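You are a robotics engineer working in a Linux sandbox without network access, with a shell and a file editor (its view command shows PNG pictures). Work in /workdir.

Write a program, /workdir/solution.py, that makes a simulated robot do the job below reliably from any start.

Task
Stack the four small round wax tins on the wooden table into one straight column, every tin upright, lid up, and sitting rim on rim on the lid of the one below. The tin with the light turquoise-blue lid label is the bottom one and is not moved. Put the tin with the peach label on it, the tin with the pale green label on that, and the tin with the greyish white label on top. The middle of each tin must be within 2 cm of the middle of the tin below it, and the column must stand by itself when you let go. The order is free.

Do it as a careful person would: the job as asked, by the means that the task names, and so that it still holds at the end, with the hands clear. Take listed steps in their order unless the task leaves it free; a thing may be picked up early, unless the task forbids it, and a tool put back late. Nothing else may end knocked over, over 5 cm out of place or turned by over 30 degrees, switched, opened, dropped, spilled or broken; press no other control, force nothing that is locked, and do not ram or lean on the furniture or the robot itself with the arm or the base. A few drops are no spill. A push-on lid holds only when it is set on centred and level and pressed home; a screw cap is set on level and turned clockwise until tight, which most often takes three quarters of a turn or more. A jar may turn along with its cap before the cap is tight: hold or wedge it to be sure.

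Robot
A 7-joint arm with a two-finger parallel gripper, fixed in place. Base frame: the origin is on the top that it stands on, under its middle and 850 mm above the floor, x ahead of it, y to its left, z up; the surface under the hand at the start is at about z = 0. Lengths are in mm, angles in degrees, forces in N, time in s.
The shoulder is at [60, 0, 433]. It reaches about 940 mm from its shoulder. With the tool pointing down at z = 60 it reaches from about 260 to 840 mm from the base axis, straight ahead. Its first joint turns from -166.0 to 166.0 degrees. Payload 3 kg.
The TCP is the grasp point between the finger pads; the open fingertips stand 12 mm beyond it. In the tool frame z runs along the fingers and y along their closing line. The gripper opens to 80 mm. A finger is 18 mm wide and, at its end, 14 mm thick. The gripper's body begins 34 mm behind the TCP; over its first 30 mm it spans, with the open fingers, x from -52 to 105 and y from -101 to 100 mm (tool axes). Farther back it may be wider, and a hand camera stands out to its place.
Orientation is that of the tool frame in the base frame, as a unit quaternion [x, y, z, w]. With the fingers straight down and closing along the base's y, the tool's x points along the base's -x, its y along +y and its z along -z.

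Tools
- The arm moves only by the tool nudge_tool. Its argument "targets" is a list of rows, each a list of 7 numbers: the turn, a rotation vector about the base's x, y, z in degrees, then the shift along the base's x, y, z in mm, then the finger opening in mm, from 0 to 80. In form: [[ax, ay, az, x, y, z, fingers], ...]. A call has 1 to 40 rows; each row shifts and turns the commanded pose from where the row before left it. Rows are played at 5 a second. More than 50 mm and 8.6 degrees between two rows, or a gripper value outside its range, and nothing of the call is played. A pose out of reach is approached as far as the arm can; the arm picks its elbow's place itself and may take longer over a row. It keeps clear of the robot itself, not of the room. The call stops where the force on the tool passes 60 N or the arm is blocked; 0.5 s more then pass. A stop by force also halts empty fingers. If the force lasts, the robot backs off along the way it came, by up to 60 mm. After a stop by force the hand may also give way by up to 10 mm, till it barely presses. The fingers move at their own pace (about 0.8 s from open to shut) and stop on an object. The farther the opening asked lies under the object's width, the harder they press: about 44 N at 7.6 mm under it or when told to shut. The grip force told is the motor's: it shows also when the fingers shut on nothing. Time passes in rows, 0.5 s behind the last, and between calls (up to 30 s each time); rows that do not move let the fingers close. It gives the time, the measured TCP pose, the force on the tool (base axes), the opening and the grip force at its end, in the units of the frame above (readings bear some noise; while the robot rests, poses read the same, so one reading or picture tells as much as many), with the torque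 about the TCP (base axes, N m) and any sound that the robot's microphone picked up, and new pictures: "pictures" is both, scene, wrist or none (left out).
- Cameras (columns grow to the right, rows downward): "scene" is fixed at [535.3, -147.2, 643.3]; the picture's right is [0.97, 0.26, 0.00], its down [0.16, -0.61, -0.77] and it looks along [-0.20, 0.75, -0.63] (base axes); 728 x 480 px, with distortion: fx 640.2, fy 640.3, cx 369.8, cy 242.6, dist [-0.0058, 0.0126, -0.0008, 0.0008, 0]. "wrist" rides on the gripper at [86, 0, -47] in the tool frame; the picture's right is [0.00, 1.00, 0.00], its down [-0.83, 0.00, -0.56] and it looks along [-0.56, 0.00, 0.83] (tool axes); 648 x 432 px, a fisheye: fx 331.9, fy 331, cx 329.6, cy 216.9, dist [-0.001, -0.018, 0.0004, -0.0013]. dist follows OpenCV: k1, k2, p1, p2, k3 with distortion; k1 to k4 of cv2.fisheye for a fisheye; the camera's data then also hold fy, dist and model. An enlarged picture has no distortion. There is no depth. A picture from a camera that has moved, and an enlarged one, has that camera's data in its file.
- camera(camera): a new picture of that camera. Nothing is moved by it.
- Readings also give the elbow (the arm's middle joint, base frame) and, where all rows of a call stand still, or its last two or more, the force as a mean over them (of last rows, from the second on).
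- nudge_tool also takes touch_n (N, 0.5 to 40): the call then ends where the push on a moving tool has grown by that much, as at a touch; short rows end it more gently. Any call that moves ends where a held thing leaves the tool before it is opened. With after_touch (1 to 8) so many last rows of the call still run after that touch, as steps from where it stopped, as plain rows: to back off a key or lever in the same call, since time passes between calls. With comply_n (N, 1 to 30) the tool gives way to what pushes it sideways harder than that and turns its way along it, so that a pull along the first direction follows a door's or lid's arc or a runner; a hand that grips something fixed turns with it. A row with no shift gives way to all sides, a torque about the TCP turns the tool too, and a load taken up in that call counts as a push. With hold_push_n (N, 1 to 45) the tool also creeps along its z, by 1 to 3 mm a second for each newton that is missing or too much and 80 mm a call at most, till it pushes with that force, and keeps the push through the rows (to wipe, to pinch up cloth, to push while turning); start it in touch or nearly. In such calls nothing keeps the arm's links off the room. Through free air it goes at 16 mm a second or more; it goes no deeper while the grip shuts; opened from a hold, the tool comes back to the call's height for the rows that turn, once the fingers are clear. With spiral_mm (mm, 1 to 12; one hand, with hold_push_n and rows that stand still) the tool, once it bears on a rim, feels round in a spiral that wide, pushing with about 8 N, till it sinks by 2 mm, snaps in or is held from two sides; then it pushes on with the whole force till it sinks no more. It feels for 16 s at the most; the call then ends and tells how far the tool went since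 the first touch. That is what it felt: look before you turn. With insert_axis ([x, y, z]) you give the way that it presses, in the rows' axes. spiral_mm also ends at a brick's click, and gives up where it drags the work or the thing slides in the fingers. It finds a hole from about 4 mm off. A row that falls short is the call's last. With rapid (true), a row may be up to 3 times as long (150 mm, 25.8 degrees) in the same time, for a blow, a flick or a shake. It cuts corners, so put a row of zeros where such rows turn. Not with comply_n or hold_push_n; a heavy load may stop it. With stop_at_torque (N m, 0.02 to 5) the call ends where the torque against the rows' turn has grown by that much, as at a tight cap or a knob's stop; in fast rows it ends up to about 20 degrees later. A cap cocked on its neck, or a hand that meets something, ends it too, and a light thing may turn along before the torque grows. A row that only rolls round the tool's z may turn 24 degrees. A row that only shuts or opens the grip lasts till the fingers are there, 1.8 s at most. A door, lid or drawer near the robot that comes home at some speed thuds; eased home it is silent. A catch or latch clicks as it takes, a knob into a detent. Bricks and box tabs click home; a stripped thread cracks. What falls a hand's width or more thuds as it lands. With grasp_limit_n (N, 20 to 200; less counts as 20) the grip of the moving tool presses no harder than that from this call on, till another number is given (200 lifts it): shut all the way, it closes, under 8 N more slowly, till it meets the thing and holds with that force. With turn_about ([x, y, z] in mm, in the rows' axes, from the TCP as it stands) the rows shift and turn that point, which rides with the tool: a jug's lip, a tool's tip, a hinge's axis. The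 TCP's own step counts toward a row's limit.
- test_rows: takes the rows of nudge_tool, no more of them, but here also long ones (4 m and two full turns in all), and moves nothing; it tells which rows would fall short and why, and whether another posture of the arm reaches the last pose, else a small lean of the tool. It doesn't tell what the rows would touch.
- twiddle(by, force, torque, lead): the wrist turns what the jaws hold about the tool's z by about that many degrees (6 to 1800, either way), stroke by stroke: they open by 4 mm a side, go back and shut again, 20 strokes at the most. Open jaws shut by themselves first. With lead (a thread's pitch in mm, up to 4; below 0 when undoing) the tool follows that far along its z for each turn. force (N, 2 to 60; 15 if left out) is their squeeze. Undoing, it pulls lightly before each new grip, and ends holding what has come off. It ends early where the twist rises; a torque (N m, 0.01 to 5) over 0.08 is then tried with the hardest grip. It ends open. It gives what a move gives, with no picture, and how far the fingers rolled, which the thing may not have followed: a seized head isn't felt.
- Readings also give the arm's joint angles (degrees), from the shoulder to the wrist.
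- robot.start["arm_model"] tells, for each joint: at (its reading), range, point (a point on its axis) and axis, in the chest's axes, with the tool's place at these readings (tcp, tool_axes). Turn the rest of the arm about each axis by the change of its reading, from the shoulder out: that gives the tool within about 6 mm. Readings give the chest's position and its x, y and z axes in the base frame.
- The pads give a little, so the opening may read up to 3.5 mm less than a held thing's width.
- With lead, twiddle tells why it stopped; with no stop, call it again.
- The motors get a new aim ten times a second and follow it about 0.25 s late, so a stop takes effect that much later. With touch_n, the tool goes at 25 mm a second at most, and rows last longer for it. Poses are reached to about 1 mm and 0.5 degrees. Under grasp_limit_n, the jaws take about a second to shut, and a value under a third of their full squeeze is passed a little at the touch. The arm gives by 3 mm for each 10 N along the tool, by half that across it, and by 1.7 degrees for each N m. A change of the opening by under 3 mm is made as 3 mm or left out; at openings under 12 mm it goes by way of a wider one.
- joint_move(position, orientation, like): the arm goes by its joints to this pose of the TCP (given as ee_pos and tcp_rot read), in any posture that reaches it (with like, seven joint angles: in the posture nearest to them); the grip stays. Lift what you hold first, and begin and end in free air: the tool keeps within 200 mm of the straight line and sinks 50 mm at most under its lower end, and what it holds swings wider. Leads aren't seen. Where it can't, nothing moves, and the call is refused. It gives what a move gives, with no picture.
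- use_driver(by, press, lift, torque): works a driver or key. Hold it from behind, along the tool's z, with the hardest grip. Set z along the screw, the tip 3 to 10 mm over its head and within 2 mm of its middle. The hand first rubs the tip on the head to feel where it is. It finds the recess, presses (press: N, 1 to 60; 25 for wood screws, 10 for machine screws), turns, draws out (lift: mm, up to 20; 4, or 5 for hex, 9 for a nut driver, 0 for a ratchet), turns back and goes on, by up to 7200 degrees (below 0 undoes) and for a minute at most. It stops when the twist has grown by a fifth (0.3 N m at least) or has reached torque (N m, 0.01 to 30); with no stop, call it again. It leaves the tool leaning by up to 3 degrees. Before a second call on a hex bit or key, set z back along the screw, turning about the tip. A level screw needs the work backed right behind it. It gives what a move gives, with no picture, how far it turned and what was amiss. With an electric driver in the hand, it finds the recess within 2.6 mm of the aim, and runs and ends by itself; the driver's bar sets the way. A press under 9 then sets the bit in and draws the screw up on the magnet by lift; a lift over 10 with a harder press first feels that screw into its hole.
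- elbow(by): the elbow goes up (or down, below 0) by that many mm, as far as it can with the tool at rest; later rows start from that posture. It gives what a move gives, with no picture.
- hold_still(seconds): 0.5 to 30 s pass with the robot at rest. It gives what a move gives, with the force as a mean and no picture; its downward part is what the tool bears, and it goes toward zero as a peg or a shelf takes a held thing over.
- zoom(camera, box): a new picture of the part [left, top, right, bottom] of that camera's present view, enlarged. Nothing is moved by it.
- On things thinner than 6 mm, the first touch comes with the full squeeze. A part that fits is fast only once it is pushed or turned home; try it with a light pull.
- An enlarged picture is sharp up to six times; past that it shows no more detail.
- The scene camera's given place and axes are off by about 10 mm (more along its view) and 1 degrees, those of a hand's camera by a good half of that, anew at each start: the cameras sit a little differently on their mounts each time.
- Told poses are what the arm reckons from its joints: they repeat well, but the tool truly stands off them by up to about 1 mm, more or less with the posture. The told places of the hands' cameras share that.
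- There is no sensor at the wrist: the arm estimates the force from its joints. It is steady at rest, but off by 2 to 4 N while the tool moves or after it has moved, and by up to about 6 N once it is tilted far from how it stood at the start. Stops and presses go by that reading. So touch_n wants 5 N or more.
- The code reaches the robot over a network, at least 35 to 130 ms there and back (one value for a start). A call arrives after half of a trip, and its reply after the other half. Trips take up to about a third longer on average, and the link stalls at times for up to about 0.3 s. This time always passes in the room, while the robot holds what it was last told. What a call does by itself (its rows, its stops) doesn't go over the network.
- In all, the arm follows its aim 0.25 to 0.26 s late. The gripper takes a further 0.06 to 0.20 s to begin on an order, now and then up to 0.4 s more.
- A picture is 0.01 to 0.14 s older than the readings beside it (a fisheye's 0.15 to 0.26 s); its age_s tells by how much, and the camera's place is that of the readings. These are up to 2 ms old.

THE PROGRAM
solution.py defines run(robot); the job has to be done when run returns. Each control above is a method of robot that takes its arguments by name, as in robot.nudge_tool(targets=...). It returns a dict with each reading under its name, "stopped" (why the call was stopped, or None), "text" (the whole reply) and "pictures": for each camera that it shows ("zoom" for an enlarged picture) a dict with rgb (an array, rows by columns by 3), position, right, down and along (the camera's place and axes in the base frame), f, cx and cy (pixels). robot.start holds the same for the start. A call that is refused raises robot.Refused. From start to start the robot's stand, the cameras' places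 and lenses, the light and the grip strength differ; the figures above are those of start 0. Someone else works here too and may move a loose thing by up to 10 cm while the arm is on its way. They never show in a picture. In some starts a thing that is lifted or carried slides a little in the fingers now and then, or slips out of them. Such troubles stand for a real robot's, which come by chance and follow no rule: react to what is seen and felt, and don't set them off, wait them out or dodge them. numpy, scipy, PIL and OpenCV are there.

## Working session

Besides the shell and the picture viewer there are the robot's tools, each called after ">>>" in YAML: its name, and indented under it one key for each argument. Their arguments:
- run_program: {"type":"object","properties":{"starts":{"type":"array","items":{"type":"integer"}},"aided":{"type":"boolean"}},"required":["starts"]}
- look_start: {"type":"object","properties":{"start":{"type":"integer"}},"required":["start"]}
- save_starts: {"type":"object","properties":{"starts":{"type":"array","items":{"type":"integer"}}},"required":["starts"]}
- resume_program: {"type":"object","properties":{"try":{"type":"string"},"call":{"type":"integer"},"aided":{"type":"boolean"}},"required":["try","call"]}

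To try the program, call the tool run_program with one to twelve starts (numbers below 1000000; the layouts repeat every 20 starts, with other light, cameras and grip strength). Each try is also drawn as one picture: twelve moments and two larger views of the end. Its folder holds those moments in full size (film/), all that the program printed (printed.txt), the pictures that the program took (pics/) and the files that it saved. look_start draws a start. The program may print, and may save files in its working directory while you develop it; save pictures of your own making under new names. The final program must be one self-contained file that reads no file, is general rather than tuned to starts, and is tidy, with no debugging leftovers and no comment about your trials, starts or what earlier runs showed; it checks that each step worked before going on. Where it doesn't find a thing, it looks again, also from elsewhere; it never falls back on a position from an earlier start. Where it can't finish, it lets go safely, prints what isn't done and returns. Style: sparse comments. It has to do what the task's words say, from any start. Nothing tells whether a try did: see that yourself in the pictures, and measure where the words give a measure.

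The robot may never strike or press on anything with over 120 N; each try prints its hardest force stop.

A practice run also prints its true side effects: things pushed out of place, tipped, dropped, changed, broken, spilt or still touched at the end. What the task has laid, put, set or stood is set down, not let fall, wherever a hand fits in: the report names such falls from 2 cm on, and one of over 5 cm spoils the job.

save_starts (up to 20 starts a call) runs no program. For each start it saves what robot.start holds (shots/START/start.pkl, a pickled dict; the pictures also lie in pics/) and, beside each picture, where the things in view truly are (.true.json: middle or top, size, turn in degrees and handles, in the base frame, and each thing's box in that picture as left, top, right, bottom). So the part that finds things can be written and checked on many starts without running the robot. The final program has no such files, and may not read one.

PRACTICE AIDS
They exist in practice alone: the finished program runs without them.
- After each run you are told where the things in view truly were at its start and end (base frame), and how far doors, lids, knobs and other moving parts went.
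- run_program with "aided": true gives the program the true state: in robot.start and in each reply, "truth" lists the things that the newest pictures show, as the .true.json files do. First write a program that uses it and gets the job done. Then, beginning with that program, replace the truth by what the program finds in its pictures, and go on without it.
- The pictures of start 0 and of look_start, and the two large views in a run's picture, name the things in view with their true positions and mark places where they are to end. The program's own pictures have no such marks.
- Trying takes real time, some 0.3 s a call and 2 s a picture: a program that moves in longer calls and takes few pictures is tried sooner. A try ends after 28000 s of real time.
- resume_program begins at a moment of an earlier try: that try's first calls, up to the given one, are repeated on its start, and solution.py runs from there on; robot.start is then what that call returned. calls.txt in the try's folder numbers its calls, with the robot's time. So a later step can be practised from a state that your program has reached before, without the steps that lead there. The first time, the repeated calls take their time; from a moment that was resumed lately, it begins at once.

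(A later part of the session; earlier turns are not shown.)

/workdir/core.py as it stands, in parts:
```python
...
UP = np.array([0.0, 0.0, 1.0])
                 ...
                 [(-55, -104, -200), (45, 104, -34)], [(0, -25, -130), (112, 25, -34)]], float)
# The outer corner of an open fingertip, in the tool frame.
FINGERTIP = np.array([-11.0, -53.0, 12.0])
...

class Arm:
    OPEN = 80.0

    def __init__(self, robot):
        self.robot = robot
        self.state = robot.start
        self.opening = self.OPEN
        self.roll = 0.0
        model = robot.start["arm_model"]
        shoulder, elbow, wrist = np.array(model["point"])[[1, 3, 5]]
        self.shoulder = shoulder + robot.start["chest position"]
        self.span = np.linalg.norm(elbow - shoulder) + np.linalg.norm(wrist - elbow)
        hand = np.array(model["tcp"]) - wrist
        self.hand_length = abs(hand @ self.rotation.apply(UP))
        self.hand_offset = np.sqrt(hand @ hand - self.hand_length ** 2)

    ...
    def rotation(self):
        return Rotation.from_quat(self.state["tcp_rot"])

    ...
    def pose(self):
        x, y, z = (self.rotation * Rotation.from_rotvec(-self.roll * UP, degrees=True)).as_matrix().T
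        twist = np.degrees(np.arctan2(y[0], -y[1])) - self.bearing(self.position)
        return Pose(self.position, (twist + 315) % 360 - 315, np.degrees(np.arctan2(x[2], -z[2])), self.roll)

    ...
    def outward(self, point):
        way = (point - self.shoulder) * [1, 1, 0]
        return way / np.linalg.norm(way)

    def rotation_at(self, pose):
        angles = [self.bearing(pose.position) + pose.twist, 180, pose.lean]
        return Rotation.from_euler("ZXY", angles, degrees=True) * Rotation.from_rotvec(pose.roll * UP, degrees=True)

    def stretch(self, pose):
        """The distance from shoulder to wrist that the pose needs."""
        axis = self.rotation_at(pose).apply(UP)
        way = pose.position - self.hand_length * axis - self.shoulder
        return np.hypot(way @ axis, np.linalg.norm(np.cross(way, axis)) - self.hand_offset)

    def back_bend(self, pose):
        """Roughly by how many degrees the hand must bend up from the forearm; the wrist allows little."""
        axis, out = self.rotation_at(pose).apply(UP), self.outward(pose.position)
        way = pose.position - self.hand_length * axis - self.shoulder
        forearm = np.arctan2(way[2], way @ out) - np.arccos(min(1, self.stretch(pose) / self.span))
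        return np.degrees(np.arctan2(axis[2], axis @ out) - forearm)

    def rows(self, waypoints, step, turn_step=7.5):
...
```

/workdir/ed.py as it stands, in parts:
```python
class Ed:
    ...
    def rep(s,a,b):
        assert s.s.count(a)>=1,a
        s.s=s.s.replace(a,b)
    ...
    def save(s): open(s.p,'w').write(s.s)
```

>>> run_program:
  starts: [211,213,214,215,216,217,218,219,220,221,222,223]

```text
start 211: the program ran to its end; ended at 169 s after 111 calls; force stops 0; side effects: none; picture: runs/020_start211/film.png
truly, at the start (base frame, mm): candle tin middle [476.0, 626.0, 16.0], turned -38.0 degrees; candle tin middle [360.0, 527.0, 16.0], turned -38.0 degrees; candle tin middle [290.0, 391.0, 16.0], turned -38.0 degrees; candle tin middle [186.0, 308.0, 16.0], turned -38.0 degrees; fine liner middle [165.0, 541.0, 0.0], turned 52.0 degrees; pin back middle [-2.0, 451.0, 2.0], turned -8.0 degrees; thanks stamp middle [272.0, 674.0, 29.0], turned 52.0 degrees; pin back middle [-46.0, 396.0, 2.0], turned -38.0 degrees; note pad middle [58.0, 614.0, 1.0], turned 52.0 degrees; badge parts tray middle [-51.0, 444.0, 4.0], turned -38.0 degrees; badge shell middle [-56.0, 493.0, 2.0], turned -38.0 degrees; badge shell middle [-99.0, 438.0, 2.0], turned -38.0 degrees; gift tag middle [-78.0, 249.0, -5.0], its own corners [[-61.0, 191.0, -5.0], [-17.0, 245.0, -5.0], [-95.0, 308.0, -5.0], [-139.0, 253.0, -5.0]], 100% lying open
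truly, at the end (base frame, mm): candle tin middle [359.0, 527.0, 58.0], turned -151.0 degrees; candle tin middle [360.0, 527.0, 16.0], turned -38.0 degrees; candle tin middle [360.0, 526.0, 100.0], turned 22.0 degrees; candle tin middle [358.0, 525.0, 142.0], turned 10.0 degrees; thanks stamp middle [272.0, 674.0, 29.0], turned 52.0 degrees; fine liner middle [165.0, 541.0, 0.0], turned 52.0 degrees; open ink pad middle [340.0, 760.0, 1.0], turned 52.0 degrees; note pad middle [58.0, 614.0, 1.0], turned 52.0 degrees; plain card middle [213.0, 809.0, -5.0], its own corners [[208.0, 719.0, -5.0], [300.0, 835.0, -5.0], [218.0, 900.0, -5.0], [126.0, 784.0, -5.0]], 100% lying open
truly, parts that move: embosser crank turns from 0 (shut) to 1440 (open) degrees: 0 at the start, 0 to 0 on the way, 0 at the end; stamps drawer slides from 0 (shut) to 336 (open) mm: 48.6 at the start, 48.6 to 48.6 on the way, 48.6 at the end
Trying again: the white tin slipped out of the fingers
Trying again: the white tin slipped out of the fingers
The four tins stand in one column.

start 213: the program ran to its end; ended at 127 s after 84 calls; force stops 0; side effects: none; picture: runs/020_start213/film.png
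truly, at the start (base frame, mm): candle tin middle [908.0, 86.0, 11.0], turned -84.0 degrees; candle tin middle [756.0, 100.0, 11.0], turned -84.0 degrees; candle tin middle [609.0, 55.0, 11.0], turned -84.0 degrees; candle tin middle [477.0, 72.0, 11.0], turned -84.0 degrees; pin back middle [448.0, 306.0, -3.0], turned -54.0 degrees; pin back middle [378.0, 299.0, -3.0], turned -84.0 degrees; fine liner middle [629.0, 249.0, -4.0], turned 6.0 degrees; badge parts tray middle [410.0, 336.0, -1.0], turned -84.0 degrees; badge shell middle [441.0, 374.0, -3.0], turned -84.0 degrees; badge shell middle [372.0, 367.0, -3.0], turned -84.0 degrees; gift tag middle [251.0, 220.0, -9.0], its own corners [[221.0, 166.0, -9.0], [291.0, 174.0, -9.0], [281.0, 273.0, -9.0], [211.0, 266.0, -9.0]], 100% lying open; note pad middle [607.0, 377.0, -4.0], turned 6.0 degrees; brass eyelet middle [257.0, 333.0, -3.0], turned -84.0 degrees; brass eyelet middle [254.0, 369.0, -3.0], turned -84.0 degrees; brass eyelet middle [222.0, 329.0, -3.0], turned -84.0 degrees; eyelet tray middle [238.0, 349.0, -4.0], turned -84.0 degrees
truly, at the end (base frame, mm): candle tin middle [755.0, 101.0, 53.0], turned 141.0 degrees; candle tin middle [756.0, 100.0, 11.0], turned -84.0 degrees; candle tin middle [755.0, 99.0, 95.0], turned -7.0 degrees; candle tin middle [754.0, 98.0, 137.0], turned -87.0 degrees; thanks stamp middle [799.0, 266.0, 24.0], turned 6.0 degrees; fine liner middle [629.0, 249.0, -4.0], turned 6.0 degrees; open ink pad middle [908.0, 277.0, -3.0], turned 6.0 degrees; note pad middle [607.0, 377.0, -4.0], turned 6.0 degrees; plain card middle [855.0, 402.0, -9.0], its own corners [[787.0, 342.0, -9.0], [934.0, 357.0, -9.0], [924.0, 462.0, -9.0], [777.0, 447.0, -9.0]], 100%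 lying open
truly, parts that move: embosser crank turns from 0 (shut) to 1440 (open) degrees: 0 at the start, 0 to 0 on the way, 0 at the end
The four tins stand in one column.

start 214: the program ran to its end; ended at 122 s after 77 calls; force stops 0; side effects: none; picture: runs/020_start214/film.png
truly, at the start (base frame, mm): candle tin middle [621.0, 599.0, 12.0], turned -46.0 degrees; candle tin middle [492.0, 517.0, 12.0], turned -46.0 degrees; candle tin middle [406.0, 391.0, 12.0], turned -46.0 degrees; candle tin middle [291.0, 322.0, 12.0], turned -46.0 degrees; pin back middle [124.0, 488.0, -2.0], turned -16.0 degrees; pin back middle [73.0, 439.0, -2.0], turned -46.0 degrees; badge parts tray middle [75.0, 488.0, 0.0], turned -46.0 degrees; badge shell middle [76.0, 537.0, -2.0], turned -46.0 degrees; badge shell middle [26.0, 488.0, -2.0], turned -46.0 degrees; brass eyelet middle [-43.0, 391.0, -3.0], turned -46.0 degrees; brass eyelet middle [-68.0, 416.0, -3.0], turned -46.0 degrees; gift tag middle [22.0, 298.0, -8.0], its own corners [[32.0, 237.0, -8.0], [82.0, 286.0, -8.0], [13.0, 358.0, -8.0], [-38.0, 309.0, -8.0]], 100% lying open; eyelet tray middle [-68.0, 391.0, -3.0], turned -46.0 degrees; brass eyelet middle [-69.0, 366.0, -3.0], turned -46.0 degrees; fine liner middle [301.0, 555.0, -3.0], turned 44.0 degrees; note pad middle [204.0, 641.0, -3.0], turned 44.0 degrees
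truly, at the end (base frame, mm): candle tin middle [494.0, 516.0, 54.0], turned -148.0 degrees; candle tin middle [492.0, 517.0, 12.0], turned -46.0 degrees; candle tin middle [495.0, 515.0, 96.0], turned 30.0 degrees; candle tin middle [495.0, 515.0, 138.0], turned -51.0 degrees; thanks stamp middle [424.0, 673.0, 25.0], turned 44.0 degrees; fine liner middle [301.0, 555.0, -3.0], turned 44.0 degrees; open ink pad middle [503.0, 750.0, -2.0], turned 44.0 degrees; note pad middle [204.0, 641.0, -3.0], turned 44.0 degrees; plain card middle [384.0, 815.0, -8.0], its own corners [[367.0, 726.0, -8.0], [474.0, 829.0, -8.0], [401.0, 905.0, -8.0], [294.0, 802.0, -8.0]], 100% lying open
truly, parts that move: embosser crank turns from 0 (shut) to 1440 (open) degrees: 0 at the start, 0 to 0 on the way, 0 at the end; stamps drawer slides from 0 (shut) to 336 (open) mm: 58 at the start, 58 to 58 on the way, 58 at the end
The four tins stand in one column.

start 215: the program ran to its end; ended at 132 s after 81 calls; force stops 0; side effects: none; picture: runs/020_start215/film.png
truly, at the start (base frame, mm): candle tin middle [561.0, 534.0, 11.0], turned -47.0 degrees; candle tin middle [430.0, 454.0, 11.0], turned -47.0 degrees; candle tin middle [340.0, 330.0, 11.0], turned -47.0 degrees; candle tin middle [225.0, 264.0, 11.0], turned -47.0 degrees; badge shell middle [14.0, 484.0, -3.0], turned -47.0 degrees; badge press ram middle [-193.0, 627.0, 97.0], slid to -0.0 (shut 0.0, open 48.0); badge parts tray middle [12.0, 435.0, -1.0], turned -47.0 degrees; pin back middle [61.0, 434.0, -3.0], turned -17.0 degrees; badge shell middle [-37.0, 436.0, -3.0], turned -47.0 degrees; note pad middle [145.0, 585.0, -4.0], turned 43.0 degrees; pin back middle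 [9.0, 386.0, -3.0], turned -47.0 degrees; embosser folder middle [43.0, 796.0, 43.0], turned to -0.0 degrees (shut 0.0, open 100.0); embosser sled middle [44.0, 798.0, 36.0], slid to 0.0 (shut 0.0, open 280.0); badge press die slide middle [-222.0, 591.0, 12.0], slid to 0.0 (shut 0.0, open 90.0); brass eyelet middle [-132.0, 367.0, -4.0], turned -47.0 degrees; fine liner middle [240.0, 497.0, -4.0], turned 43.0 degrees
truly, at the end (base frame, mm): candle tin middle [431.0, 453.0, 53.0], turned -158.0 degrees; candle tin middle [430.0, 454.0, 11.0], turned -47.0 degrees; candle tin middle [430.0, 450.0, 95.0], turned 14.0 degrees; candle tin middle [430.0, 449.0, 137.0], turned 5.0 degrees; thanks stamp middle [365.0, 612.0, 24.0], turned 43.0 degrees; fine liner middle [240.0, 497.0, -4.0], turned 43.0 degrees; open ink pad middle [446.0, 687.0, -3.0], turned 43.0 degrees; note pad middle [145.0, 585.0, -4.0], turned 43.0 degrees; plain card middle [329.0, 755.0, -10.0], its own corners [[310.0, 666.0, -10.0], [418.0, 767.0, -10.0], [347.0, 844.0, -10.0], [239.0, 743.0, -10.0]], 100% lying open
truly, parts that move: badge press ram slides from 0 (shut) to 48 (open) mm: -0 at the start, -0 to -0 on the way, -0 at the end; embosser folder turns from 0 (shut) to 100 (open) degrees: -0 at the start, -0 to -0 on the way, -0 at the end; embosser sled slides from 0 (shut) to 280 (open) mm: 0 at the start, 0 to 0 on the way, 0 at the end; badge press die slide slides from 0 (shut) to 90 (open) mm: 0 at the start, 0 to 0 on the way, 0 at the end; embosser crank turns from 0 (shut) to 1440 (open) degrees: 0 at the start, 0 to 0 on the way, 0 at the end; stamps drawer slides from 0 (shut) to 336 (open) mm: 0 at the start, 0 to 0 on the way, 0 at the end
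The four tins stand in one column.

start 216: the program ran to its end; ended at 126 s after 76 calls; force stops 0; side effects: none; picture: runs/020_start216/film.png
truly, at the start (base frame, mm): candle tin middle [577.0, 660.0, 12.0], turned -40.0 degrees; candle tin middle [458.0, 564.0, 12.0], turned -40.0 degrees; candle tin middle [385.0, 430.0, 12.0], turned -40.0 degrees; candle tin middle [279.0, 349.0, 12.0], turned -40.0 degrees; fine liner middle [263.0, 582.0, -3.0], turned 50.0 degrees; pin back middle [94.0, 496.0, -2.0], turned -10.0 degrees; pin back middle [49.0, 442.0, -2.0], turned -40.0 degrees; gift tag middle [14.0, 296.0, -8.0], its own corners [[30.0, 237.0, -8.0], [75.0, 291.0, -8.0], [-2.0, 355.0, -8.0], [-47.0, 301.0, -8.0]], 100% lying open; badge parts tray middle [46.0, 490.0, 0.0], turned -40.0 degrees; badge shell middle [42.0, 539.0, -2.0], turned -40.0 degrees; badge shell middle [-3.0, 485.0, -2.0], turned -40.0 degrees; note pad middle [158.0, 657.0, -3.0], turned 50.0 degrees
truly, at the end (base frame, mm): candle tin middle [458.0, 564.0, 54.0], turned -142.0 degrees; candle tin middle [458.0, 564.0, 12.0], turned -40.0 degrees; candle tin middle [459.0, 563.0, 96.0], turned 37.0 degrees; candle tin middle [460.0, 562.0, 138.0], turned -43.0 degrees; thanks stamp middle [373.0, 712.0, 25.0], turned 50.0 degrees; fine liner middle [263.0, 582.0, -3.0], turned 50.0 degrees; open ink pad middle [443.0, 797.0, -2.0], turned 50.0 degrees; note pad middle [158.0, 657.0, -3.0], turned 50.0 degrees; plain card middle [318.0, 849.0, -8.0], its own corners [[311.0, 759.0, -8.0], [405.0, 873.0, -8.0], [325.0, 940.0, -8.0], [230.0, 826.0, -8.0]], 100% lying open
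truly, parts that move: stamps drawer slides from 0 (shut) to 336 (open) mm: 0 at the start, 0 to 0 on the way, 0 at the end; embosser crank turns from 0 (shut) to 1440 (open) degrees: 0 at the start, 0 to 0 on the way, 0 at the end
The four tins stand in one column.

start 217: the program ran to its end; ended at 153 s after 97 calls; force stops 0; side effects: none; picture: runs/020_start217/film.png
truly, at the start (base frame, mm): candle tin middle [524.0, 607.0, 14.0], turned -42.0 degrees; candle tin middle [402.0, 516.0, 14.0], turned -42.0 degrees; candle tin middle [324.0, 384.0, 14.0], turned -42.0 degrees; candle tin middle [215.0, 308.0, 14.0], turned -42.0 degrees; fine liner middle [208.0, 541.0, -2.0], turned 48.0 degrees; thanks stamp middle [323.0, 667.0, 27.0], turned 48.0 degrees; note pad middle [106.0, 620.0, -1.0], turned 48.0 degrees
truly, at the end (base frame, mm): candle tin middle [400.0, 520.0, 56.0], turned -154.0 degrees; candle tin middle [402.0, 516.0, 14.0], turned -42.0 degrees; candle tin middle [399.0, 520.0, 98.0], turned 34.0 degrees; candle tin middle [400.0, 519.0, 140.0], turned 45.0 degrees; thanks stamp middle [323.0, 667.0, 27.0], turned 48.0 degrees; fine liner middle [208.0, 541.0, -2.0], turned 48.0 degrees; open ink pad middle [396.0, 749.0, -1.0], turned 48.0 degrees; note pad middle [106.0, 620.0, -1.0], turned 48.0 degrees; plain card middle [273.0, 806.0, -7.0], its own corners [[262.0, 716.0, -7.0], [361.0, 826.0, -7.0], [283.0, 896.0, -7.0], [184.0, 786.0, -7.0]], 100% lying open
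truly, parts that move: embosser crank turns from 0 (shut) to 1440 (open) degrees: 0 at the start, 0 to 0 on the way, 0 at the end
Trying again: the white tin slipped out of the fingers
The four tins stand in one column.

start 218: the program ran to its end; ended at 169 s after 103 calls; force stops 0; side effects: none; picture: runs/020_start218/film.png
truly, at the start (base frame, mm): candle tin middle [550.0, 680.0, 16.0], turned -39.0 degrees; candle tin middle [433.0, 581.0, 16.0], turned -39.0 degrees; candle tin middle [363.0, 446.0, 16.0], turned -39.0 degrees; candle tin middle [258.0, 363.0, 16.0], turned -39.0 degrees
truly, at the end (base frame, mm): candle tin middle [435.0, 580.0, 58.0], turned -141.0 degrees; candle tin middle [433.0, 581.0, 16.0], turned -39.0 degrees; candle tin middle [435.0, 579.0, 100.0], turned 37.0 degrees; candle tin middle [436.0, 578.0, 142.0], turned -44.0 degrees; thanks stamp middle [346.0, 728.0, 29.0], turned 51.0 degrees; fine liner middle [238.0, 596.0, 1.0], turned 51.0 degrees; open ink pad middle [414.0, 814.0, 2.0], turned 51.0 degrees; note pad middle [132.0, 669.0, 1.0], turned 51.0 degrees; plain card middle [288.0, 864.0, -4.0], its own corners [[283.0, 773.0, -4.0], [375.0, 889.0, -4.0], [293.0, 955.0, -4.0], [201.0, 839.0, -4.0]], 100% lying open
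truly, parts that move: embosser crank turns from 0 (shut) to 1440 (open) degrees: 0 at the start, 0 to 0 on the way, 0 at the end
Trying again: the fingers did not close on the middle of the peach tin
The four tins stand in one column.

start 219: the program ran to its end; ended at 131 s after 77 calls; force stops 0; side effects: none; picture: runs/020_start219/film.png
truly, at the start (base frame, mm): candle tin middle [523.0, 613.0, 15.0], turned -41.0 degrees; candle tin middle [401.0, 520.0, 15.0], turned -41.0 degrees; candle tin middle [326.0, 387.0, 15.0], turned -41.0 degrees; candle tin middle [218.0, 308.0, 15.0], turned -41.0 degrees; pin back middle [36.0, 459.0, 1.0], turned -11.0 degrees; badge shell middle [-15.0, 504.0, 1.0], turned -41.0 degrees; badge parts tray middle [-12.0, 455.0, 3.0], turned -41.0 degrees; pin back middle [-10.0, 407.0, 1.0], turned -41.0 degrees; badge shell middle [-61.0, 451.0, 1.0], turned -41.0 degrees; note pad middle [104.0, 619.0, 0.0], turned 49.0 degrees; fine liner middle [207.0, 542.0, 0.0], turned 49.0 degrees; brass eyelet middle [-121.0, 349.0, 1.0], turned -41.0 degrees; brass eyelet middle [-148.0, 372.0, 1.0], turned -41.0 degrees; gift tag middle [-48.0, 261.0, -5.0], its own corners [[-34.0, 202.0, -5.0], [12.0, 255.0, -5.0], [-63.0, 321.0, -5.0], [-109.0, 268.0, -5.0]], 100% lying open; eyelet tray middle [-146.0, 347.0, 0.0], turned -41.0 degrees; brass eyelet middle [-145.0, 321.0, 1.0], turned -41.0 degrees
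truly, at the end (base frame, mm): candle tin middle [401.0, 518.0, 57.0], turned -157.0 degrees; candle tin middle [401.0, 520.0, 15.0], turned -41.0 degrees; candle tin middle [402.0, 517.0, 99.0], turned 35.0 degrees; candle tin middle [403.0, 515.0, 141.0], turned 12.0 degrees; thanks stamp middle [320.0, 670.0, 28.0], turned 49.0 degrees; fine liner middle [207.0, 542.0, 0.0], turned 49.0 degrees; open ink pad middle [392.0, 753.0, 1.0], turned 49.0 degrees; note pad middle [104.0, 619.0, 0.0], turned 49.0 degrees; plain card middle [268.0, 808.0, -5.0], its own corners [[259.0, 718.0, -5.0], [356.0, 829.0, -5.0], [277.0, 898.0, -5.0], [180.0, 787.0, -5.0]], 100% lying open
truly, parts that move: embosser crank turns from 0 (shut) to 1440 (open) degrees: 0 at the start, 0 to 0 on the way, 0 at the end; stamps drawer slides from 0 (shut) to 336 (open) mm: 0 at the start, 0 to 0 on the way, 0 at the end
The four tins stand in one column.

start 220: the program ran to its end; ended at 178 s after 113 calls; force stops 0; side effects: none; picture: runs/020_start220/film.png
truly, at the start (base frame, mm): candle tin middle [644.0, 546.0, 21.0], turned -49.0 degrees; candle tin middle [510.0, 471.0, 21.0], turned -49.0 degrees; candle tin middle [416.0, 351.0, 21.0], turned -49.0 degrees; candle tin middle [297.0, 289.0, 21.0], turned -49.0 degrees; fine liner middle [321.0, 521.0, 5.0], turned 41.0 degrees; thanks stamp middle [452.0, 631.0, 34.0], turned 41.0 degrees
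truly, at the end (base frame, mm): candle tin middle [512.0, 467.0, 63.0], turned -148.0 degrees; candle tin middle [510.0, 471.0, 21.0], turned -49.0 degrees; candle tin middle [513.0, 467.0, 105.0], turned 27.0 degrees; candle tin middle [513.0, 465.0, 147.0], turned -9.0 degrees; thanks stamp middle [452.0, 631.0, 34.0], turned 41.0 degrees; fine liner middle [321.0, 521.0, 5.0], turned 41.0 degrees; open ink pad middle [535.0, 703.0, 6.0], turned 41.0 degrees; note pad middle [230.0, 613.0, 6.0], turned 41.0 degrees; plain card middle [420.0, 776.0, 0.0], its own corners [[398.0, 688.0, 0.0], [511.0, 784.0, 0.0], [442.0, 864.0, 0.0], [330.0, 768.0, 0.0]], 100% lying open
truly, parts that move: embosser crank turns from 0 (shut) to 1440 (open) degrees: 0 at the start, 0 to 0 on the way, 0 at the end
Trying again: the green tin slipped out of the fingers
The four tins stand in one column.

start 221: the program ran to its end; ended at 284 s after 165 calls; force stops 0; side effects: tin tipped; picture: runs/020_start221/film.png
truly, at the start (base frame, mm): candle tin middle [559.0, 634.0, 17.0], turned -42.0 degrees; candle tin middle [437.0, 542.0, 17.0], turned -42.0 degrees; candle tin middle [360.0, 410.0, 17.0], turned -42.0 degrees; candle tin middle [252.0, 332.0, 17.0], turned -42.0 degrees
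truly, at the end (base frame, mm): candle tin middle [439.0, 545.0, 59.0], turned -148.0 degrees; candle tin middle [438.0, 542.0, 17.0], turned -42.0 degrees; candle tin middle [409.0, 696.0, 23.0], turned 97.0 degrees; candle tin middle [559.0, 632.0, 17.0], turned 71.0 degrees; open ink pad middle [431.0, 776.0, 2.0], turned 48.0 degrees; thanks stamp middle [350.0, 695.0, 30.0], turned 63.0 degrees; flower picture middle [525.0, 905.0, -4.0], its own corners [[516.0, 815.0, -4.0], [614.0, 925.0, -4.0], [535.0, 995.0, -4.0], [437.0, 884.0, -4.0]], 99% lying open; fine liner middle [244.0, 566.0, 1.0], turned 48.0 degrees; plain card middle [307.0, 831.0, -4.0], its own corners [[297.0, 741.0, -4.0], [395.0, 852.0, -4.0], [316.0, 922.0, -4.0], [218.0, 811.0, -4.0]], 100% lying open
truly, parts that move: embosser crank turns from 0 (shut) to 1440 (open) degrees: 0 at the start, 0 to 0 on the way, 0 at the end
Trying again: the peach tin slipped out of the fingers
Trying again: the white tin has tipped too far in the fingers
Trying again: stopped in row 16: the arm was blocked (forearm on something outside); the commanded pose is now the measured one
Trying again: stopped in row 16: the arm was blocked (forearm on something outside); the commanded pose is now the measured one
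Trying again: stopped in row 3: the arm was blocked (forearm on something outside); the commanded pose is now the measured one
Trying again: stopped in row 3: the arm was blocked (forearm on something outside); the commanded pose is now the measured one
Trying again: the arm fell short of its goal
Trying again: the arm fell short of its goal
Not done: the green tin is nowhere to be seen standing lid up. Not stacked: white.

start 222: the program ran to its end; ended at 146 s after 92 calls; force stops 0; side effects: none; picture: runs/020_start222/film.png
truly, at the start (base frame, mm): candle tin middle [563.0, 572.0, 11.0], turned -42.0 degrees; candle tin middle [440.0, 481.0, 11.0], turned -42.0 degrees; candle tin middle [361.0, 351.0, 11.0], turned -42.0 degrees; candle tin middle [251.0, 275.0, 11.0], turned -42.0 degrees; badge press lever middle [-217.0, 622.0, 330.0], turned to -0.0 degrees (shut 0.0, open 65.0); badge shell middle [23.0, 476.0, -3.0], turned -42.0 degrees; pin back middle [73.0, 431.0, -3.0], turned -12.0 degrees; badge parts tray middle [25.0, 428.0, -1.0], turned -42.0 degrees; note pad middle [145.0, 589.0, -4.0], turned 48.0 degrees; badge press ram middle [-196.0, 602.0, 97.0], slid to -0.0 (shut 0.0, open 48.0); badge shell middle [-24.0, 425.0, -3.0], turned -42.0 degrees; pin back middle [26.0, 379.0, -3.0], turned -42.0 degrees; fine liner middle [246.0, 509.0, -4.0], turned 48.0 degrees; embosser folder middle [26.0, 791.0, 43.0], turned to -0.0 degrees (shut 0.0, open 100.0); embosser sled middle [26.0, 792.0, 36.0], slid to 0.0 (shut 0.0, open 280.0); brass eyelet middle [-113.0, 348.0, -4.0], turned -42.0 degrees
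truly, at the end (base frame, mm): candle tin middle [440.0, 481.0, 53.0], turned -144.0 degrees; candle tin middle [440.0, 481.0, 11.0], turned -42.0 degrees; candle tin middle [443.0, 481.0, 95.0], turned 29.0 degrees; candle tin middle [443.0, 480.0, 137.0], turned -2.0 degrees; thanks stamp middle [362.0, 634.0, 24.0], turned 48.0 degrees; fine liner middle [246.0, 509.0, -4.0], turned 48.0 degrees; open ink pad middle [436.0, 715.0, -3.0], turned 48.0 degrees; note pad middle [145.0, 589.0, -4.0], turned 48.0 degrees; plain card middle [314.0, 773.0, -9.0], its own corners [[302.0, 683.0, -9.0], [402.0, 792.0, -9.0], [325.0, 863.0, -9.0], [225.0, 754.0, -9.0]], 100% lying open
truly, parts that move: badge press lever turns from 0 (shut) to 65 (open) degrees: -0 at the start, -0 to -0 on the way, -0 at the end; badge press ram slides from 0 (shut) to 48 (open) mm: -0 at the start, -0 to -0 on the way, -0 at the end; embosser folder turns from 0 (shut) to 100 (open) degrees: -0 at the start, -0 to -0 on the way, -0 at the end; embosser sled slides from 0 (shut) to 280 (open) mm: 0 at the start, 0 to 0 on the way, 0 at the end; embosser crank turns from 0 (shut) to 1440 (open) degrees: 0 at the start, 0 to 0 on the way, 0 at the end; stamps drawer slides from 0 (shut) to 336 (open) mm: 0 at the start, 0 to 0 on the way, 0 at the end
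Trying again: the green tin slipped out of the fingers
The four tins stand in one column.

start 223: the program ran to its end; ended at 127 s after 77 calls; force stops 0; side effects: none; picture: runs/020_start223/film.png
truly, at the start (base frame, mm): candle tin middle [593.0, 576.0, 16.0], turned -46.0 degrees; candle tin middle [465.0, 493.0, 16.0], turned -46.0 degrees; candle tin middle [379.0, 366.0, 16.0], turned -46.0 degrees; candle tin middle [265.0, 297.0, 16.0], turned -46.0 degrees; fine liner middle [274.0, 530.0, 0.0], turned 44.0 degrees; pin back middle [97.0, 462.0, 2.0], turned -16.0 degrees; thanks stamp middle [396.0, 649.0, 29.0], turned 44.0 degrees; badge parts tray middle [48.0, 461.0, 4.0], turned -46.0 degrees; note pad middle [177.0, 616.0, 1.0], turned 44.0 degrees; gift tag middle [-3.0, 271.0, -5.0], its own corners [[7.0, 211.0, -5.0], [57.0, 260.0, -5.0], [-14.0, 331.0, -5.0], [-63.0, 282.0, -5.0]], 100% lying open
truly, at the end (base frame, mm): candle tin middle [466.0, 493.0, 58.0], turned -147.0 degrees; candle tin middle [465.0, 493.0, 16.0], turned -46.0 degrees; candle tin middle [466.0, 492.0, 100.0], turned 31.0 degrees; candle tin middle [465.0, 491.0, 142.0], turned 9.0 degrees; thanks stamp middle [396.0, 649.0, 29.0], turned 44.0 degrees; fine liner middle [274.0, 530.0, 0.0], turned 44.0 degrees; open ink pad middle [475.0, 726.0, 1.0], turned 44.0 degrees; note pad middle [177.0, 616.0, 1.0], turned 44.0 degrees; plain card middle [355.0, 791.0, -5.0], its own corners [[339.0, 702.0, -5.0], [445.0, 805.0, -5.0], [371.0, 880.0, -5.0], [265.0, 777.0, -5.0]], 100% lying open
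truly, parts that move: embosser crank turns from 0 (shut) to 1440 (open) degrees: 0 at the start, 0 to 0 on the way, 0 at the end
The four tins stand in one column.
```

View /workdir/runs/020_start221/film.png

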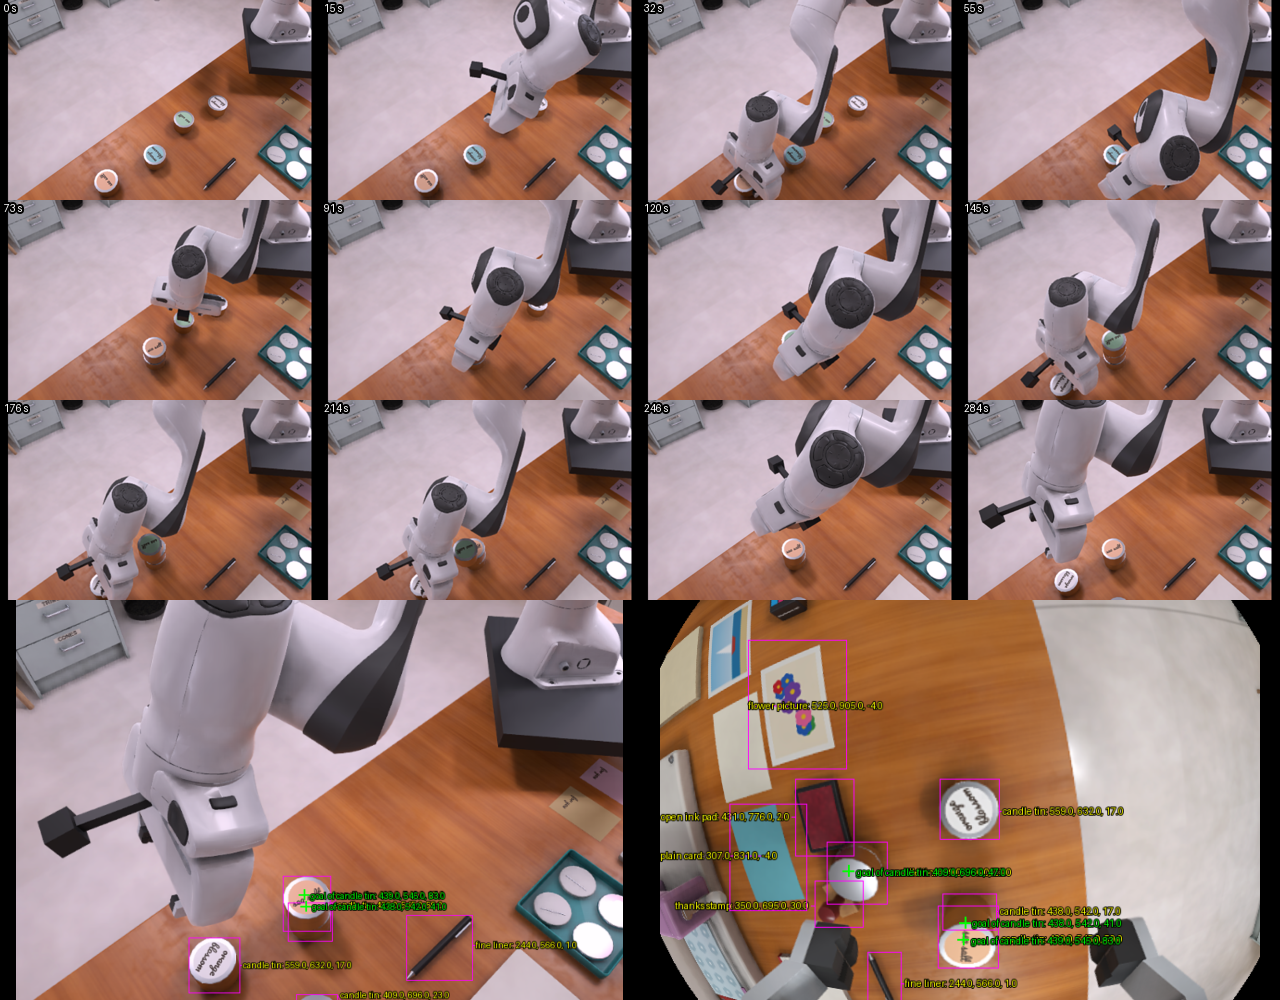

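```bash
cd /workdir && ls runs/020_start221 runs/020_start221/pics runs/020_start221/film; sed -n 70,165p runs/020_start221/calls.txt | cut -c1-220
```

```text
runs/020_start221:
calls.txt
film
film.png
pics
printed.txt
solution.py

runs/020_start221/film:
00_0s.png
01_15s.png
02_32s.png
03_55s.png
04_73s.png
05_91s.png
06_120s.png
07_145s.png
08_176s.png
09_214s.png
10_246s.png
11_284s.png

runs/020_start221/pics:
000_scene.json
000_scene.png
000_wrist.json
000_wrist.png
001_scene.json
001_scene.png
004_wrist.json
004_wrist.png
008_wrist.json
008_wrist.png
011_wrist.json
011_wrist.png
015_wrist.json
015_wrist.png
018_wrist.json
018_wrist.png
024_wrist.json
024_wrist.png
028_wrist.json
028_wrist.png
036_wrist.json
036_wrist.png
040_wrist.json
040_wrist.png
044_wrist.json
044_wrist.png
049_wrist.json
049_wrist.png
051_wrist.json
051_wrist.png
058_wrist.json
058_wrist.png
064_wrist.json
064_wrist.png
068_wrist.json
068_wrist.png
073_wrist.json
073_wrist.png
075_wrist.json
075_wrist.png
082_wrist.json
082_wrist.png
088_wrist.json
088_wrist.png
092_wrist.json
092_wrist.png
097_wrist.json
097_wrist.png
111_wrist.json
111_wrist.png
117_wrist.json
117_wrist.png
124_wrist.json
124_wrist.png
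131_wrist.json
131_wrist.png
139_wrist.json
139_wrist.png
147_wrist.json
147_wrist.png
156_wrist.json
156_wrist.png
165_wrist.json
165_wrist.png
168_wrist.json
168_wrist.png
173_wrist.json
173_wrist.png
176_wrist.json
176_wrist.png
177_scene.json
177_scene.png
180_wrist.json
180_wrist.png
183_wrist.json
183_wrist.png
187_wrist.json
187_wrist.png
70 102.4 s nudge_tool
71 106.9 s nudge_tool
72 107.7 s nudge_tool
73 111.8 s nudge_tool
74 113.4 s nudge_tool
75 114.2 s nudge_tool
76 114.3 s test_rows
77 114.3 s test_rows
78 119.9 s nudge_tool
79 120.6 s nudge_tool
80 121.3 s test_rows
81 125.2 s nudge_tool
82 130.6 s nudge_tool
83 134.7 s nudge_tool
84 137.6 s nudge_tool
85 139.2 s nudge_tool
86 139.3 s test_rows
87 139.4 s test_rows
88 140.5 s nudge_tool
89 145.2 s nudge_tool
90 146.0 s nudge_tool
91 146.4 s test_rows
92 146.5 s test_rows
93 148.4 s nudge_tool
94 152.9 s nudge_tool
95 153.7 s nudge_tool
96 157.8 s nudge_tool
97 157.9 s test_rows
98 158.0 s test_rows
99 159.9 s nudge_tool
100 164.2 s nudge_tool
101 165.0 s nudge_tool
102 169.3 s nudge_tool
103 169.4 s test_rows
104 169.5 s test_rows
105 171.2 s nudge_tool
106 175.6 s nudge_tool
107 176.3 s nudge_tool
108 180.4 s nudge_tool
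109 182.3 s nudge_tool
110 182.4 s test_rows
111 182.4 s test_rows
112 184.2 s nudge_tool
113 188.7 s nudge_tool
114 189.5 s nudge_tool
115 193.6 s nudge_tool
116 194.7 s nudge_tool
117 194.9 s test_rows
118 194.9 s test_rows
119 196.7 s nudge_tool
120 201.0 s nudge_tool
121 201.8 s nudge_tool
122 205.9 s nudge_tool
123 206.8 s nudge_tool
124 207.0 s test_rows
125 207.0 s test_rows
126 208.8 s nudge_tool
127 209.6 s nudge_tool
128 214.2 s nudge_tool
129 214.9 s nudge_tool
130 219.0 s nudge_tool
131 219.9 s nudge_tool
132 220.1 s test_rows
133 220.1 s test_rows
134 221.9 s nudge_tool
135 222.7 s nudge_tool
136 227.2 s nudge_tool
137 227.9 s nudge_tool
138 232.0 s nudge_tool
139 233.4 s nudge_tool
140 234.1 s nudge_tool
141 234.2 s test_rows
142 234.3 s test_rows
143 239.3 s nudge_tool
144 240.0 s nudge_tool
145 241.6 s test_rows
146 243.3 s nudge_tool
147 244.1 s nudge_tool
148 246.2 s camera
149 246.7 s test_rows
150 249.5 s nudge_tool
151 250.2 s nudge_tool
152 252.3 s test_rows
153 256.6 s nudge_tool
154 257.4 s nudge_tool
155 259.6 s test_rows
156 262.3 s nudge_tool
157 263.1 s nudge_tool
158 265.3 s test_rows
159 265.3 s test_rows
160 268.5 s nudge_tool
161 275.1 s nudge_tool
162 278.7 s nudge_tool
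163 280.9 s nudge_tool
164 282.4 s nudge_tool
165 284.4 s nudge_tool
```

```bash
cd /workdir && cat mont.py; python - <<'E'
from PIL import Image
import pickle,numpy as np
n=['088','092','097','111']
ims=[Image.open(f'runs/020_start221/pics/{k}_wrist.png') for k in n]
W=Image.new('RGB',(1296,864))
for i,m in enumerate(ims): W.paste(m,((i%2)*648,(i//2)*432))
W.save('pics/m221.png')
s=pickle.load(open('shots/1/start.pkl','rb'))
m=s['arm_model']
np.set_printoptions(precision=2,suppress=True)
for k,v in m.items(): print(k,np.array(v) if not isinstance(v,str) else v)
print(s['joint angles'],s['ee_pos'],s['elbow'])
E
cat dev_tail.py
```

```text
import sys
from PIL import Image
def mont(files,out,cols=2,w=648,h=432):
    im=Image.new('RGB',(w*cols,h*((len(files)+cols-1)//cols)))
    for i,f in enumerate(files):
        a=Image.open(f) if isinstance(f,str) else Image.fromarray(f)
        a=a.convert('RGB');k=min(w/a.width,h/a.height)
        im.paste(a.resize((int(a.width*k),int(a.height*k)),Image.LANCZOS),(w*(i%cols),h*(i//cols)))
    im.save(out)
if __name__=='__main__': mont(sys.argv[2:],'/tmp/m.png',int(sys.argv[1]))
at [ 63.81  12.35   1.39 131.71  -0.51  35.9   65.72]
range [[-164.  164.]
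 [ -99.   99.]
 [-164.  164.]
 [   6.  174.]
 [-164.  164.]
 [ -33.  179.]
 [-209.  119.]]
point [[ 60.    0.    0. ]
 [ 60.    0.    0. ]
 [ 89.8  60.6 308.7]
 [123.6 133.8 291.1]
 [245.1 399.6  28.7]
 [245.1 399.6  28.7]
 [281.5 479.8 -78.3]]
axis [[ 0.    0.    1.  ]
 [-0.9   0.44  0.  ]
 [ 0.09  0.19  0.98]
 [-0.91  0.42  0.01]
 [ 0.24  0.53 -0.81]
 [-0.91  0.41 -0.  ]
 [ 0.    0.   -1.  ]]
slides [False False False False False False False]
tcp [ 281.5  479.9 -178.3]
tool_axes [[-1.  0. -0.]
 [ 0.  1.  0.]
 [ 0.  0. -1.]]
[63.8, 12.3, 1.4, 131.7, -0.5, 35.9, 65.7] [281.7, 480.0, 254.8] [124.0, 134.1, 724.0]


_run = run
def run(robot):
    import pickle, builtins
    np.set_printoptions(precision=2, suppress=True, linewidth=170)
    log = [('start', {}, robot.start)]
    f = open('trace.txt', 'w')
    globals()['print'] = lambda *a, **k: builtins.print(*a, file=f, flush=True)
    class W:
        def __getattr__(s, n):
            a = getattr(robot, n)
            if n in ('start', 'Refused'): return a
            def call(**k):
                r = a(**k); log.append((n, k, r))
                if 'ee_pos' in r:
                    extra = {x: y for x, y in r.items() if x not in robot.start and not x.startswith('joints allow') and x not in ('truth', 'stops so far') and 'mean' not in x}
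                    print(f"#{len(log)-1} t={r['clock']} n={len(k.get('targets', []))} p={r['ee_pos']} F={r['ft_force']} w={r['width']}/{r['gripper_force']} q={np.round(r['joint angles']).astype(int).tolist()} {str(extra or "")[:130]}")
                else: print(f"#{len(log)-1} {n} {r['text'][:150]}")
                if r.get('pictures') and r.get('truth'):
                    print('   TRUE', [(t['centre'], t['tilt']) for t in r['truth'] if t['name'] == 'candle tin'])
                return r
            return call
    try: _run(W())
    finally:
        pickle.dump(log, open('log.pkl', 'wb')); f.close()
```

View /workdir/pics/m221.png

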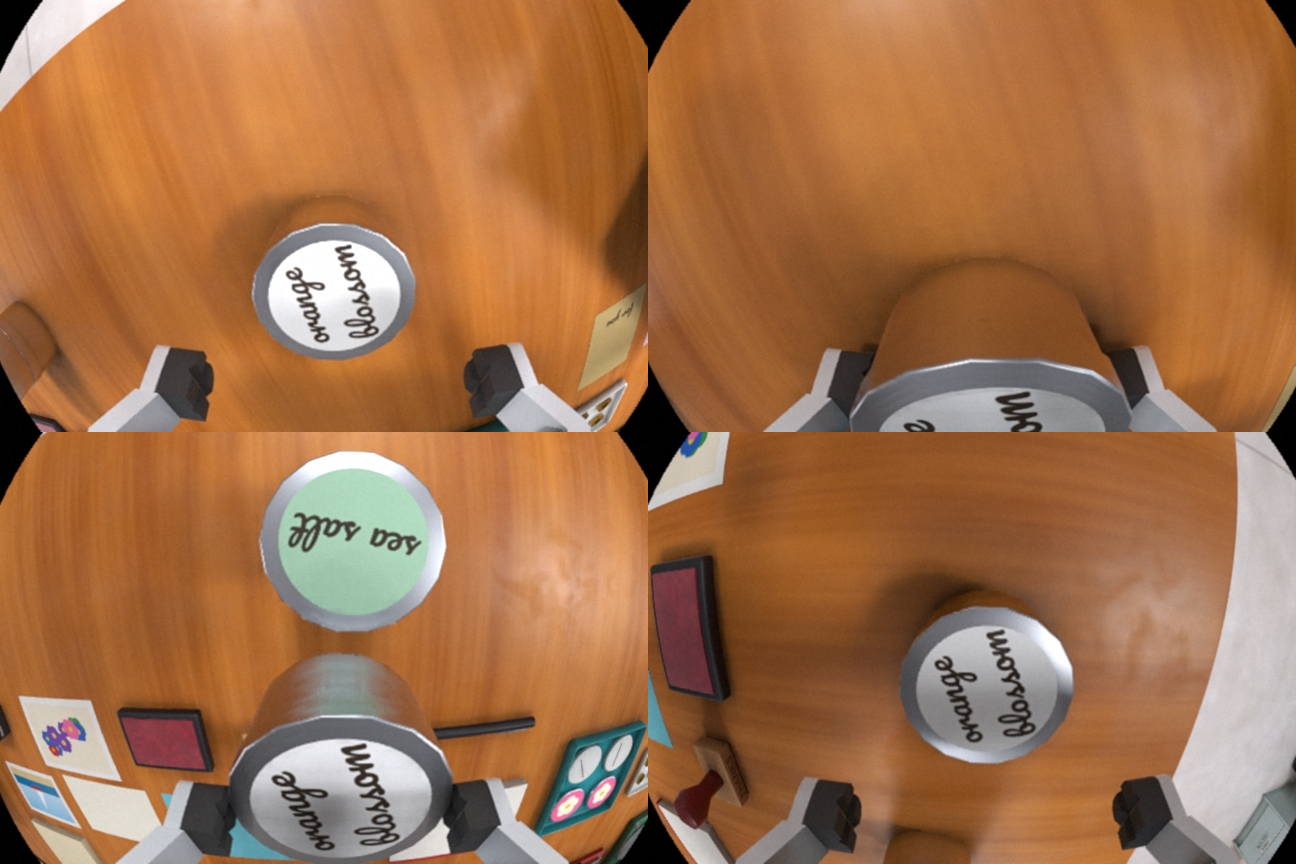

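```bash
cd /workdir && cat ed.py && cp core.py core_v20.py && python - <<'E'
from ed import Ed
e=Ed()
e.rep('''# The outer corner of an open fingertip''','''# A box round the forearm, from the wrist: toward the elbow, to the left, and across both.
FOREARM = np.array([[(-50, -55, -55), (260, 125, 55)]], float)
# The outer corner of an open fingertip''')
e.rep('''class Arm:
    OPEN''','''def gap_to(boxes, origin, rotation, points):
    """The least distance from the points to boxes given in this frame; negative inside one."""
    local = rotation.inv().apply(points - origin)[:, None]
    outside = np.maximum(boxes[:, 0] - local, local - boxes[:, 1])
    return (np.linalg.norm(np.maximum(outside, 0), axis=2) + np.minimum(outside.max(2), 0)).min()


class Arm:
    OPEN''')
e.rep('''        hand = np.array(model["tcp"]) - wrist
''','''        self.crank = np.arccos((wrist - elbow) @ model["axis"][4] / np.linalg.norm(wrist - elbow))
        hand = np.array(model["tcp"]) - wrist
''')
e.rep('''    def back_bend(self, pose):
        """Roughly by how many degrees the hand must bend up from the forearm; the wrist allows little."""
        axis, out = self.rotation_at(pose).apply(UP), self.outward(pose.position)
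        way = pose.position - self.hand_length * axis - self.shoulder
        forearm = np.arctan2(way[2], way @ out) - np.arccos(min(1, self.stretch(pose) / self.span))
        return np.degrees(np.arctan2(axis[2], axis @ out) - forearm)
''','''    def slope(self, pose):
        """Roughly how steeply the line from elbow to wrist rises, in radians."""
        way = pose.position - self.hand_length * self.rotation_at(pose).apply(UP) - self.shoulder
        fold = np.arccos(min(1, self.stretch(pose) / self.span))
        return np.arctan2(way[2], way @ self.outward(pose.position)) - fold

    def back_bend(self, pose):
        """Roughly by how many degrees the hand must bend up from the forearm; the wrist allows little."""
        axis = self.rotation_at(pose).apply(UP)
        return np.degrees(np.arctan2(axis[2], axis @ self.outward(pose.position)) - self.slope(pose))

    def forearm(self, pose):
        """Roughly where the wrist is in this pose, and how the forearm is turned."""
        axis, slope = self.rotation_at(pose).apply(UP), self.slope(pose) - self.crank
        flange = pose.position - self.hand_length * axis
        back = -np.cos(slope) * self.outward(flange) - np.sin(slope) * UP
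        left = np.cross(axis, back)
        left /= np.linalg.norm(left) * np.sign(left @ np.cross(back, UP))
        wrist = flange + self.hand_offset * np.cross(left, axis)
        return wrist, Rotation.from_matrix(np.c_[back, left, np.cross(back, left)])
''')
e.save()
E
cat > t8.py <<'E'
import pickle,glob,numpy as np,core
from scipy.spatial.transform import Rotation as R
np.set_printoptions(precision=2,suppress=True,linewidth=160)
def fk(m,q):
    P=np.array(m['point'],float);A=np.array(m['axis'],float);A/=np.linalg.norm(A,axis=1)[:,None]
    for i in range(7):
        r=R.from_rotvec(A[i]*(q[i]-m['at'][i]),degrees=True)
        if i<6:
            P[i+1:]=r.apply(P[i+1:]-P[i])+P[i];A[i+1:]=r.apply(A[i+1:])
    return P,A
class Rb: pass
for p in sorted(glob.glob('runs/018_*/log.pkl'))[:7]:
    log=pickle.load(open(p,'rb'));rb=Rb();rb.start=log[0][2];arm=core.Arm(rb)
    for n,k,r in log[1:]:
        if n=='nudge_tool' and len(k['targets'])==2 and k['targets'][-1][6]==0 and not any(k['targets'][0][:6]):
            arm.state=r;P,A=fk(rb.start['arm_model'],r['joint angles']);P+=rb.start['chest position']
            w,rot=arm.forearm(arm.pose);M=rot.as_matrix()
            print(p[9:17],round(arm.pose.twist),round(arm.pose.lean),round(arm.stretch(arm.pose)-arm.span),'wrist z',round(P[5][2]),'err',w-P[5],'left z',round(A[5][2],2),round(M[2,1],2),'back z',round(-A[4][2],2),round(M[2,0],2),np.round(r['joint angles'])[[2,4,5]])
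E
python t8.py
```

```text
class Ed:
    def __init__(s,p='core.py'): s.p=p;s.s=open(p).read()
    def rep(s,a,b):
        assert s.s.count(a)>=1,a
        s.s=s.s.replace(a,b)
    def between(s,a,b,new):
        i=s.s.index(a);j=s.s.index(b,i);s.s=s.s[:i]+new+s.s[j:]
    def save(s): open(s.p,'w').write(s.s)
start100 0 15 -20 wrist z 202 err [-17.51  14.6   -0.62] left z -0.06 0.0 back z 0.64 0.66 [ 24. -37.  36.]
start100 -180 15 -267 wrist z 247 err [ 5.39 -7.76 -0.35] left z -0.03 0.0 back z 0.99 1.0 [-5.  9. 24.]
start100 -225 15 -338 wrist z 246 err [161.15  -5.7  -43.3 ] left z 0.05 0.11 back z 1.0 0.99 [ 6. 34. 13.]
start100 -180 15 -340 wrist z 246 err [ 99.44 138.58 -45.44] left z -0.0 0.0 back z 1.0 0.99 [-0.  1. 13.]
start101 0 20 -22 wrist z 185 err [-23.47  13.35  -0.84] left z -0.1 -0.0 back z 0.66 0.68 [ 24. -41.  29.]
start101 -150 15 -210 wrist z 241 err [ 9.4  -3.57  0.76] left z -0.08 -0.06 back z 0.96 0.98 [ -2. -11.  30.]
start101 -120 15 -336 wrist z 241 err [-95.39 125.51 -42.62] left z -0.06 -0.13 back z 1.0 0.99 [ -7. -44.  12.]
start102 -180 15 -30 wrist z 237 err [ 7.44 -8.03  0.49] left z -0.03 -0.0 back z 0.67 0.71 [-17.  20.  63.]
start102 -180 15 -247 wrist z 235 err [ 19.04 -22.74   1.44] left z -0.09 -0.0 back z 0.97 0.99 [-15.  28.  28.]
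start102 -150 25 -333 wrist z 237 err [ 28.73 148.88 -71.84] left z -0.17 -0.09 back z 0.98 0.99 [-15.   4.  22.]
start103 0 15 -31 wrist z 195 err [-15.02  11.02  -0.8 ] left z -0.06 -0.0 back z 0.72 0.71 [ 15. -26.  30.]
start103 -150 15 -230 wrist z 237 err [ 27.02 -16.77   2.71] left z -0.13 -0.05 back z 0.96 0.99 [-13.   9.  26.]
start103 -165 15 -337 wrist z 239 err [ 63.9  150.45 -43.9 ] left z -0.09 -0.06 back z 1.0 0.99 [-7. 10. 13.]
start104 0 15 -67 wrist z 199 err [-28.94  15.76  -1.55] left z -0.1 -0.0 back z 0.79 0.81 [ 18. -38.  24.]
start104 -150 15 -265 wrist z 242 err [ 27.75 -10.73   2.19] left z -0.11 -0.03 back z 0.98 1.0 [-9. -1. 22.]
start104 -165 25 -338 wrist z 247 err [ 41.31 153.29 -73.21] left z -0.06 -0.04 back z 1.0 0.99 [-6. -3. 23.]
start105 0 35 -19 wrist z 140 err [24.99  1.69 -1.99] left z -0.17 -0.01 back z 0.74 0.7 [  8. -27.   8.]
start105 -135 15 -197 wrist z 226 err [-55.07  -3.03   9.9 ] left z -0.22 -0.09 back z 0.9 0.97 [-26.  27.  31.]
start105 -105 15 -332 wrist z 222 err [ -79.79 -107.49   11.85] left z -0.24 0.13 back z 0.97 0.99 [-19.   9.   2.]
start106 0 15 -27 wrist z 196 err [-20.28  16.29  -0.37] left z -0.07 0.0 back z 0.67 0.7 [ 25. -39.  33.]
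start106 -150 15 -226 wrist z 241 err [10.13 -6.16  0.64] left z -0.08 -0.05 back z 0.97 0.99 [ -3. -10.  27.]
start106 -150 15 -337 wrist z 241 err [  6.54 164.15 -44.57] left z -0.04 -0.09 back z 1.0 0.99 [ -4. -22.  13.]
```

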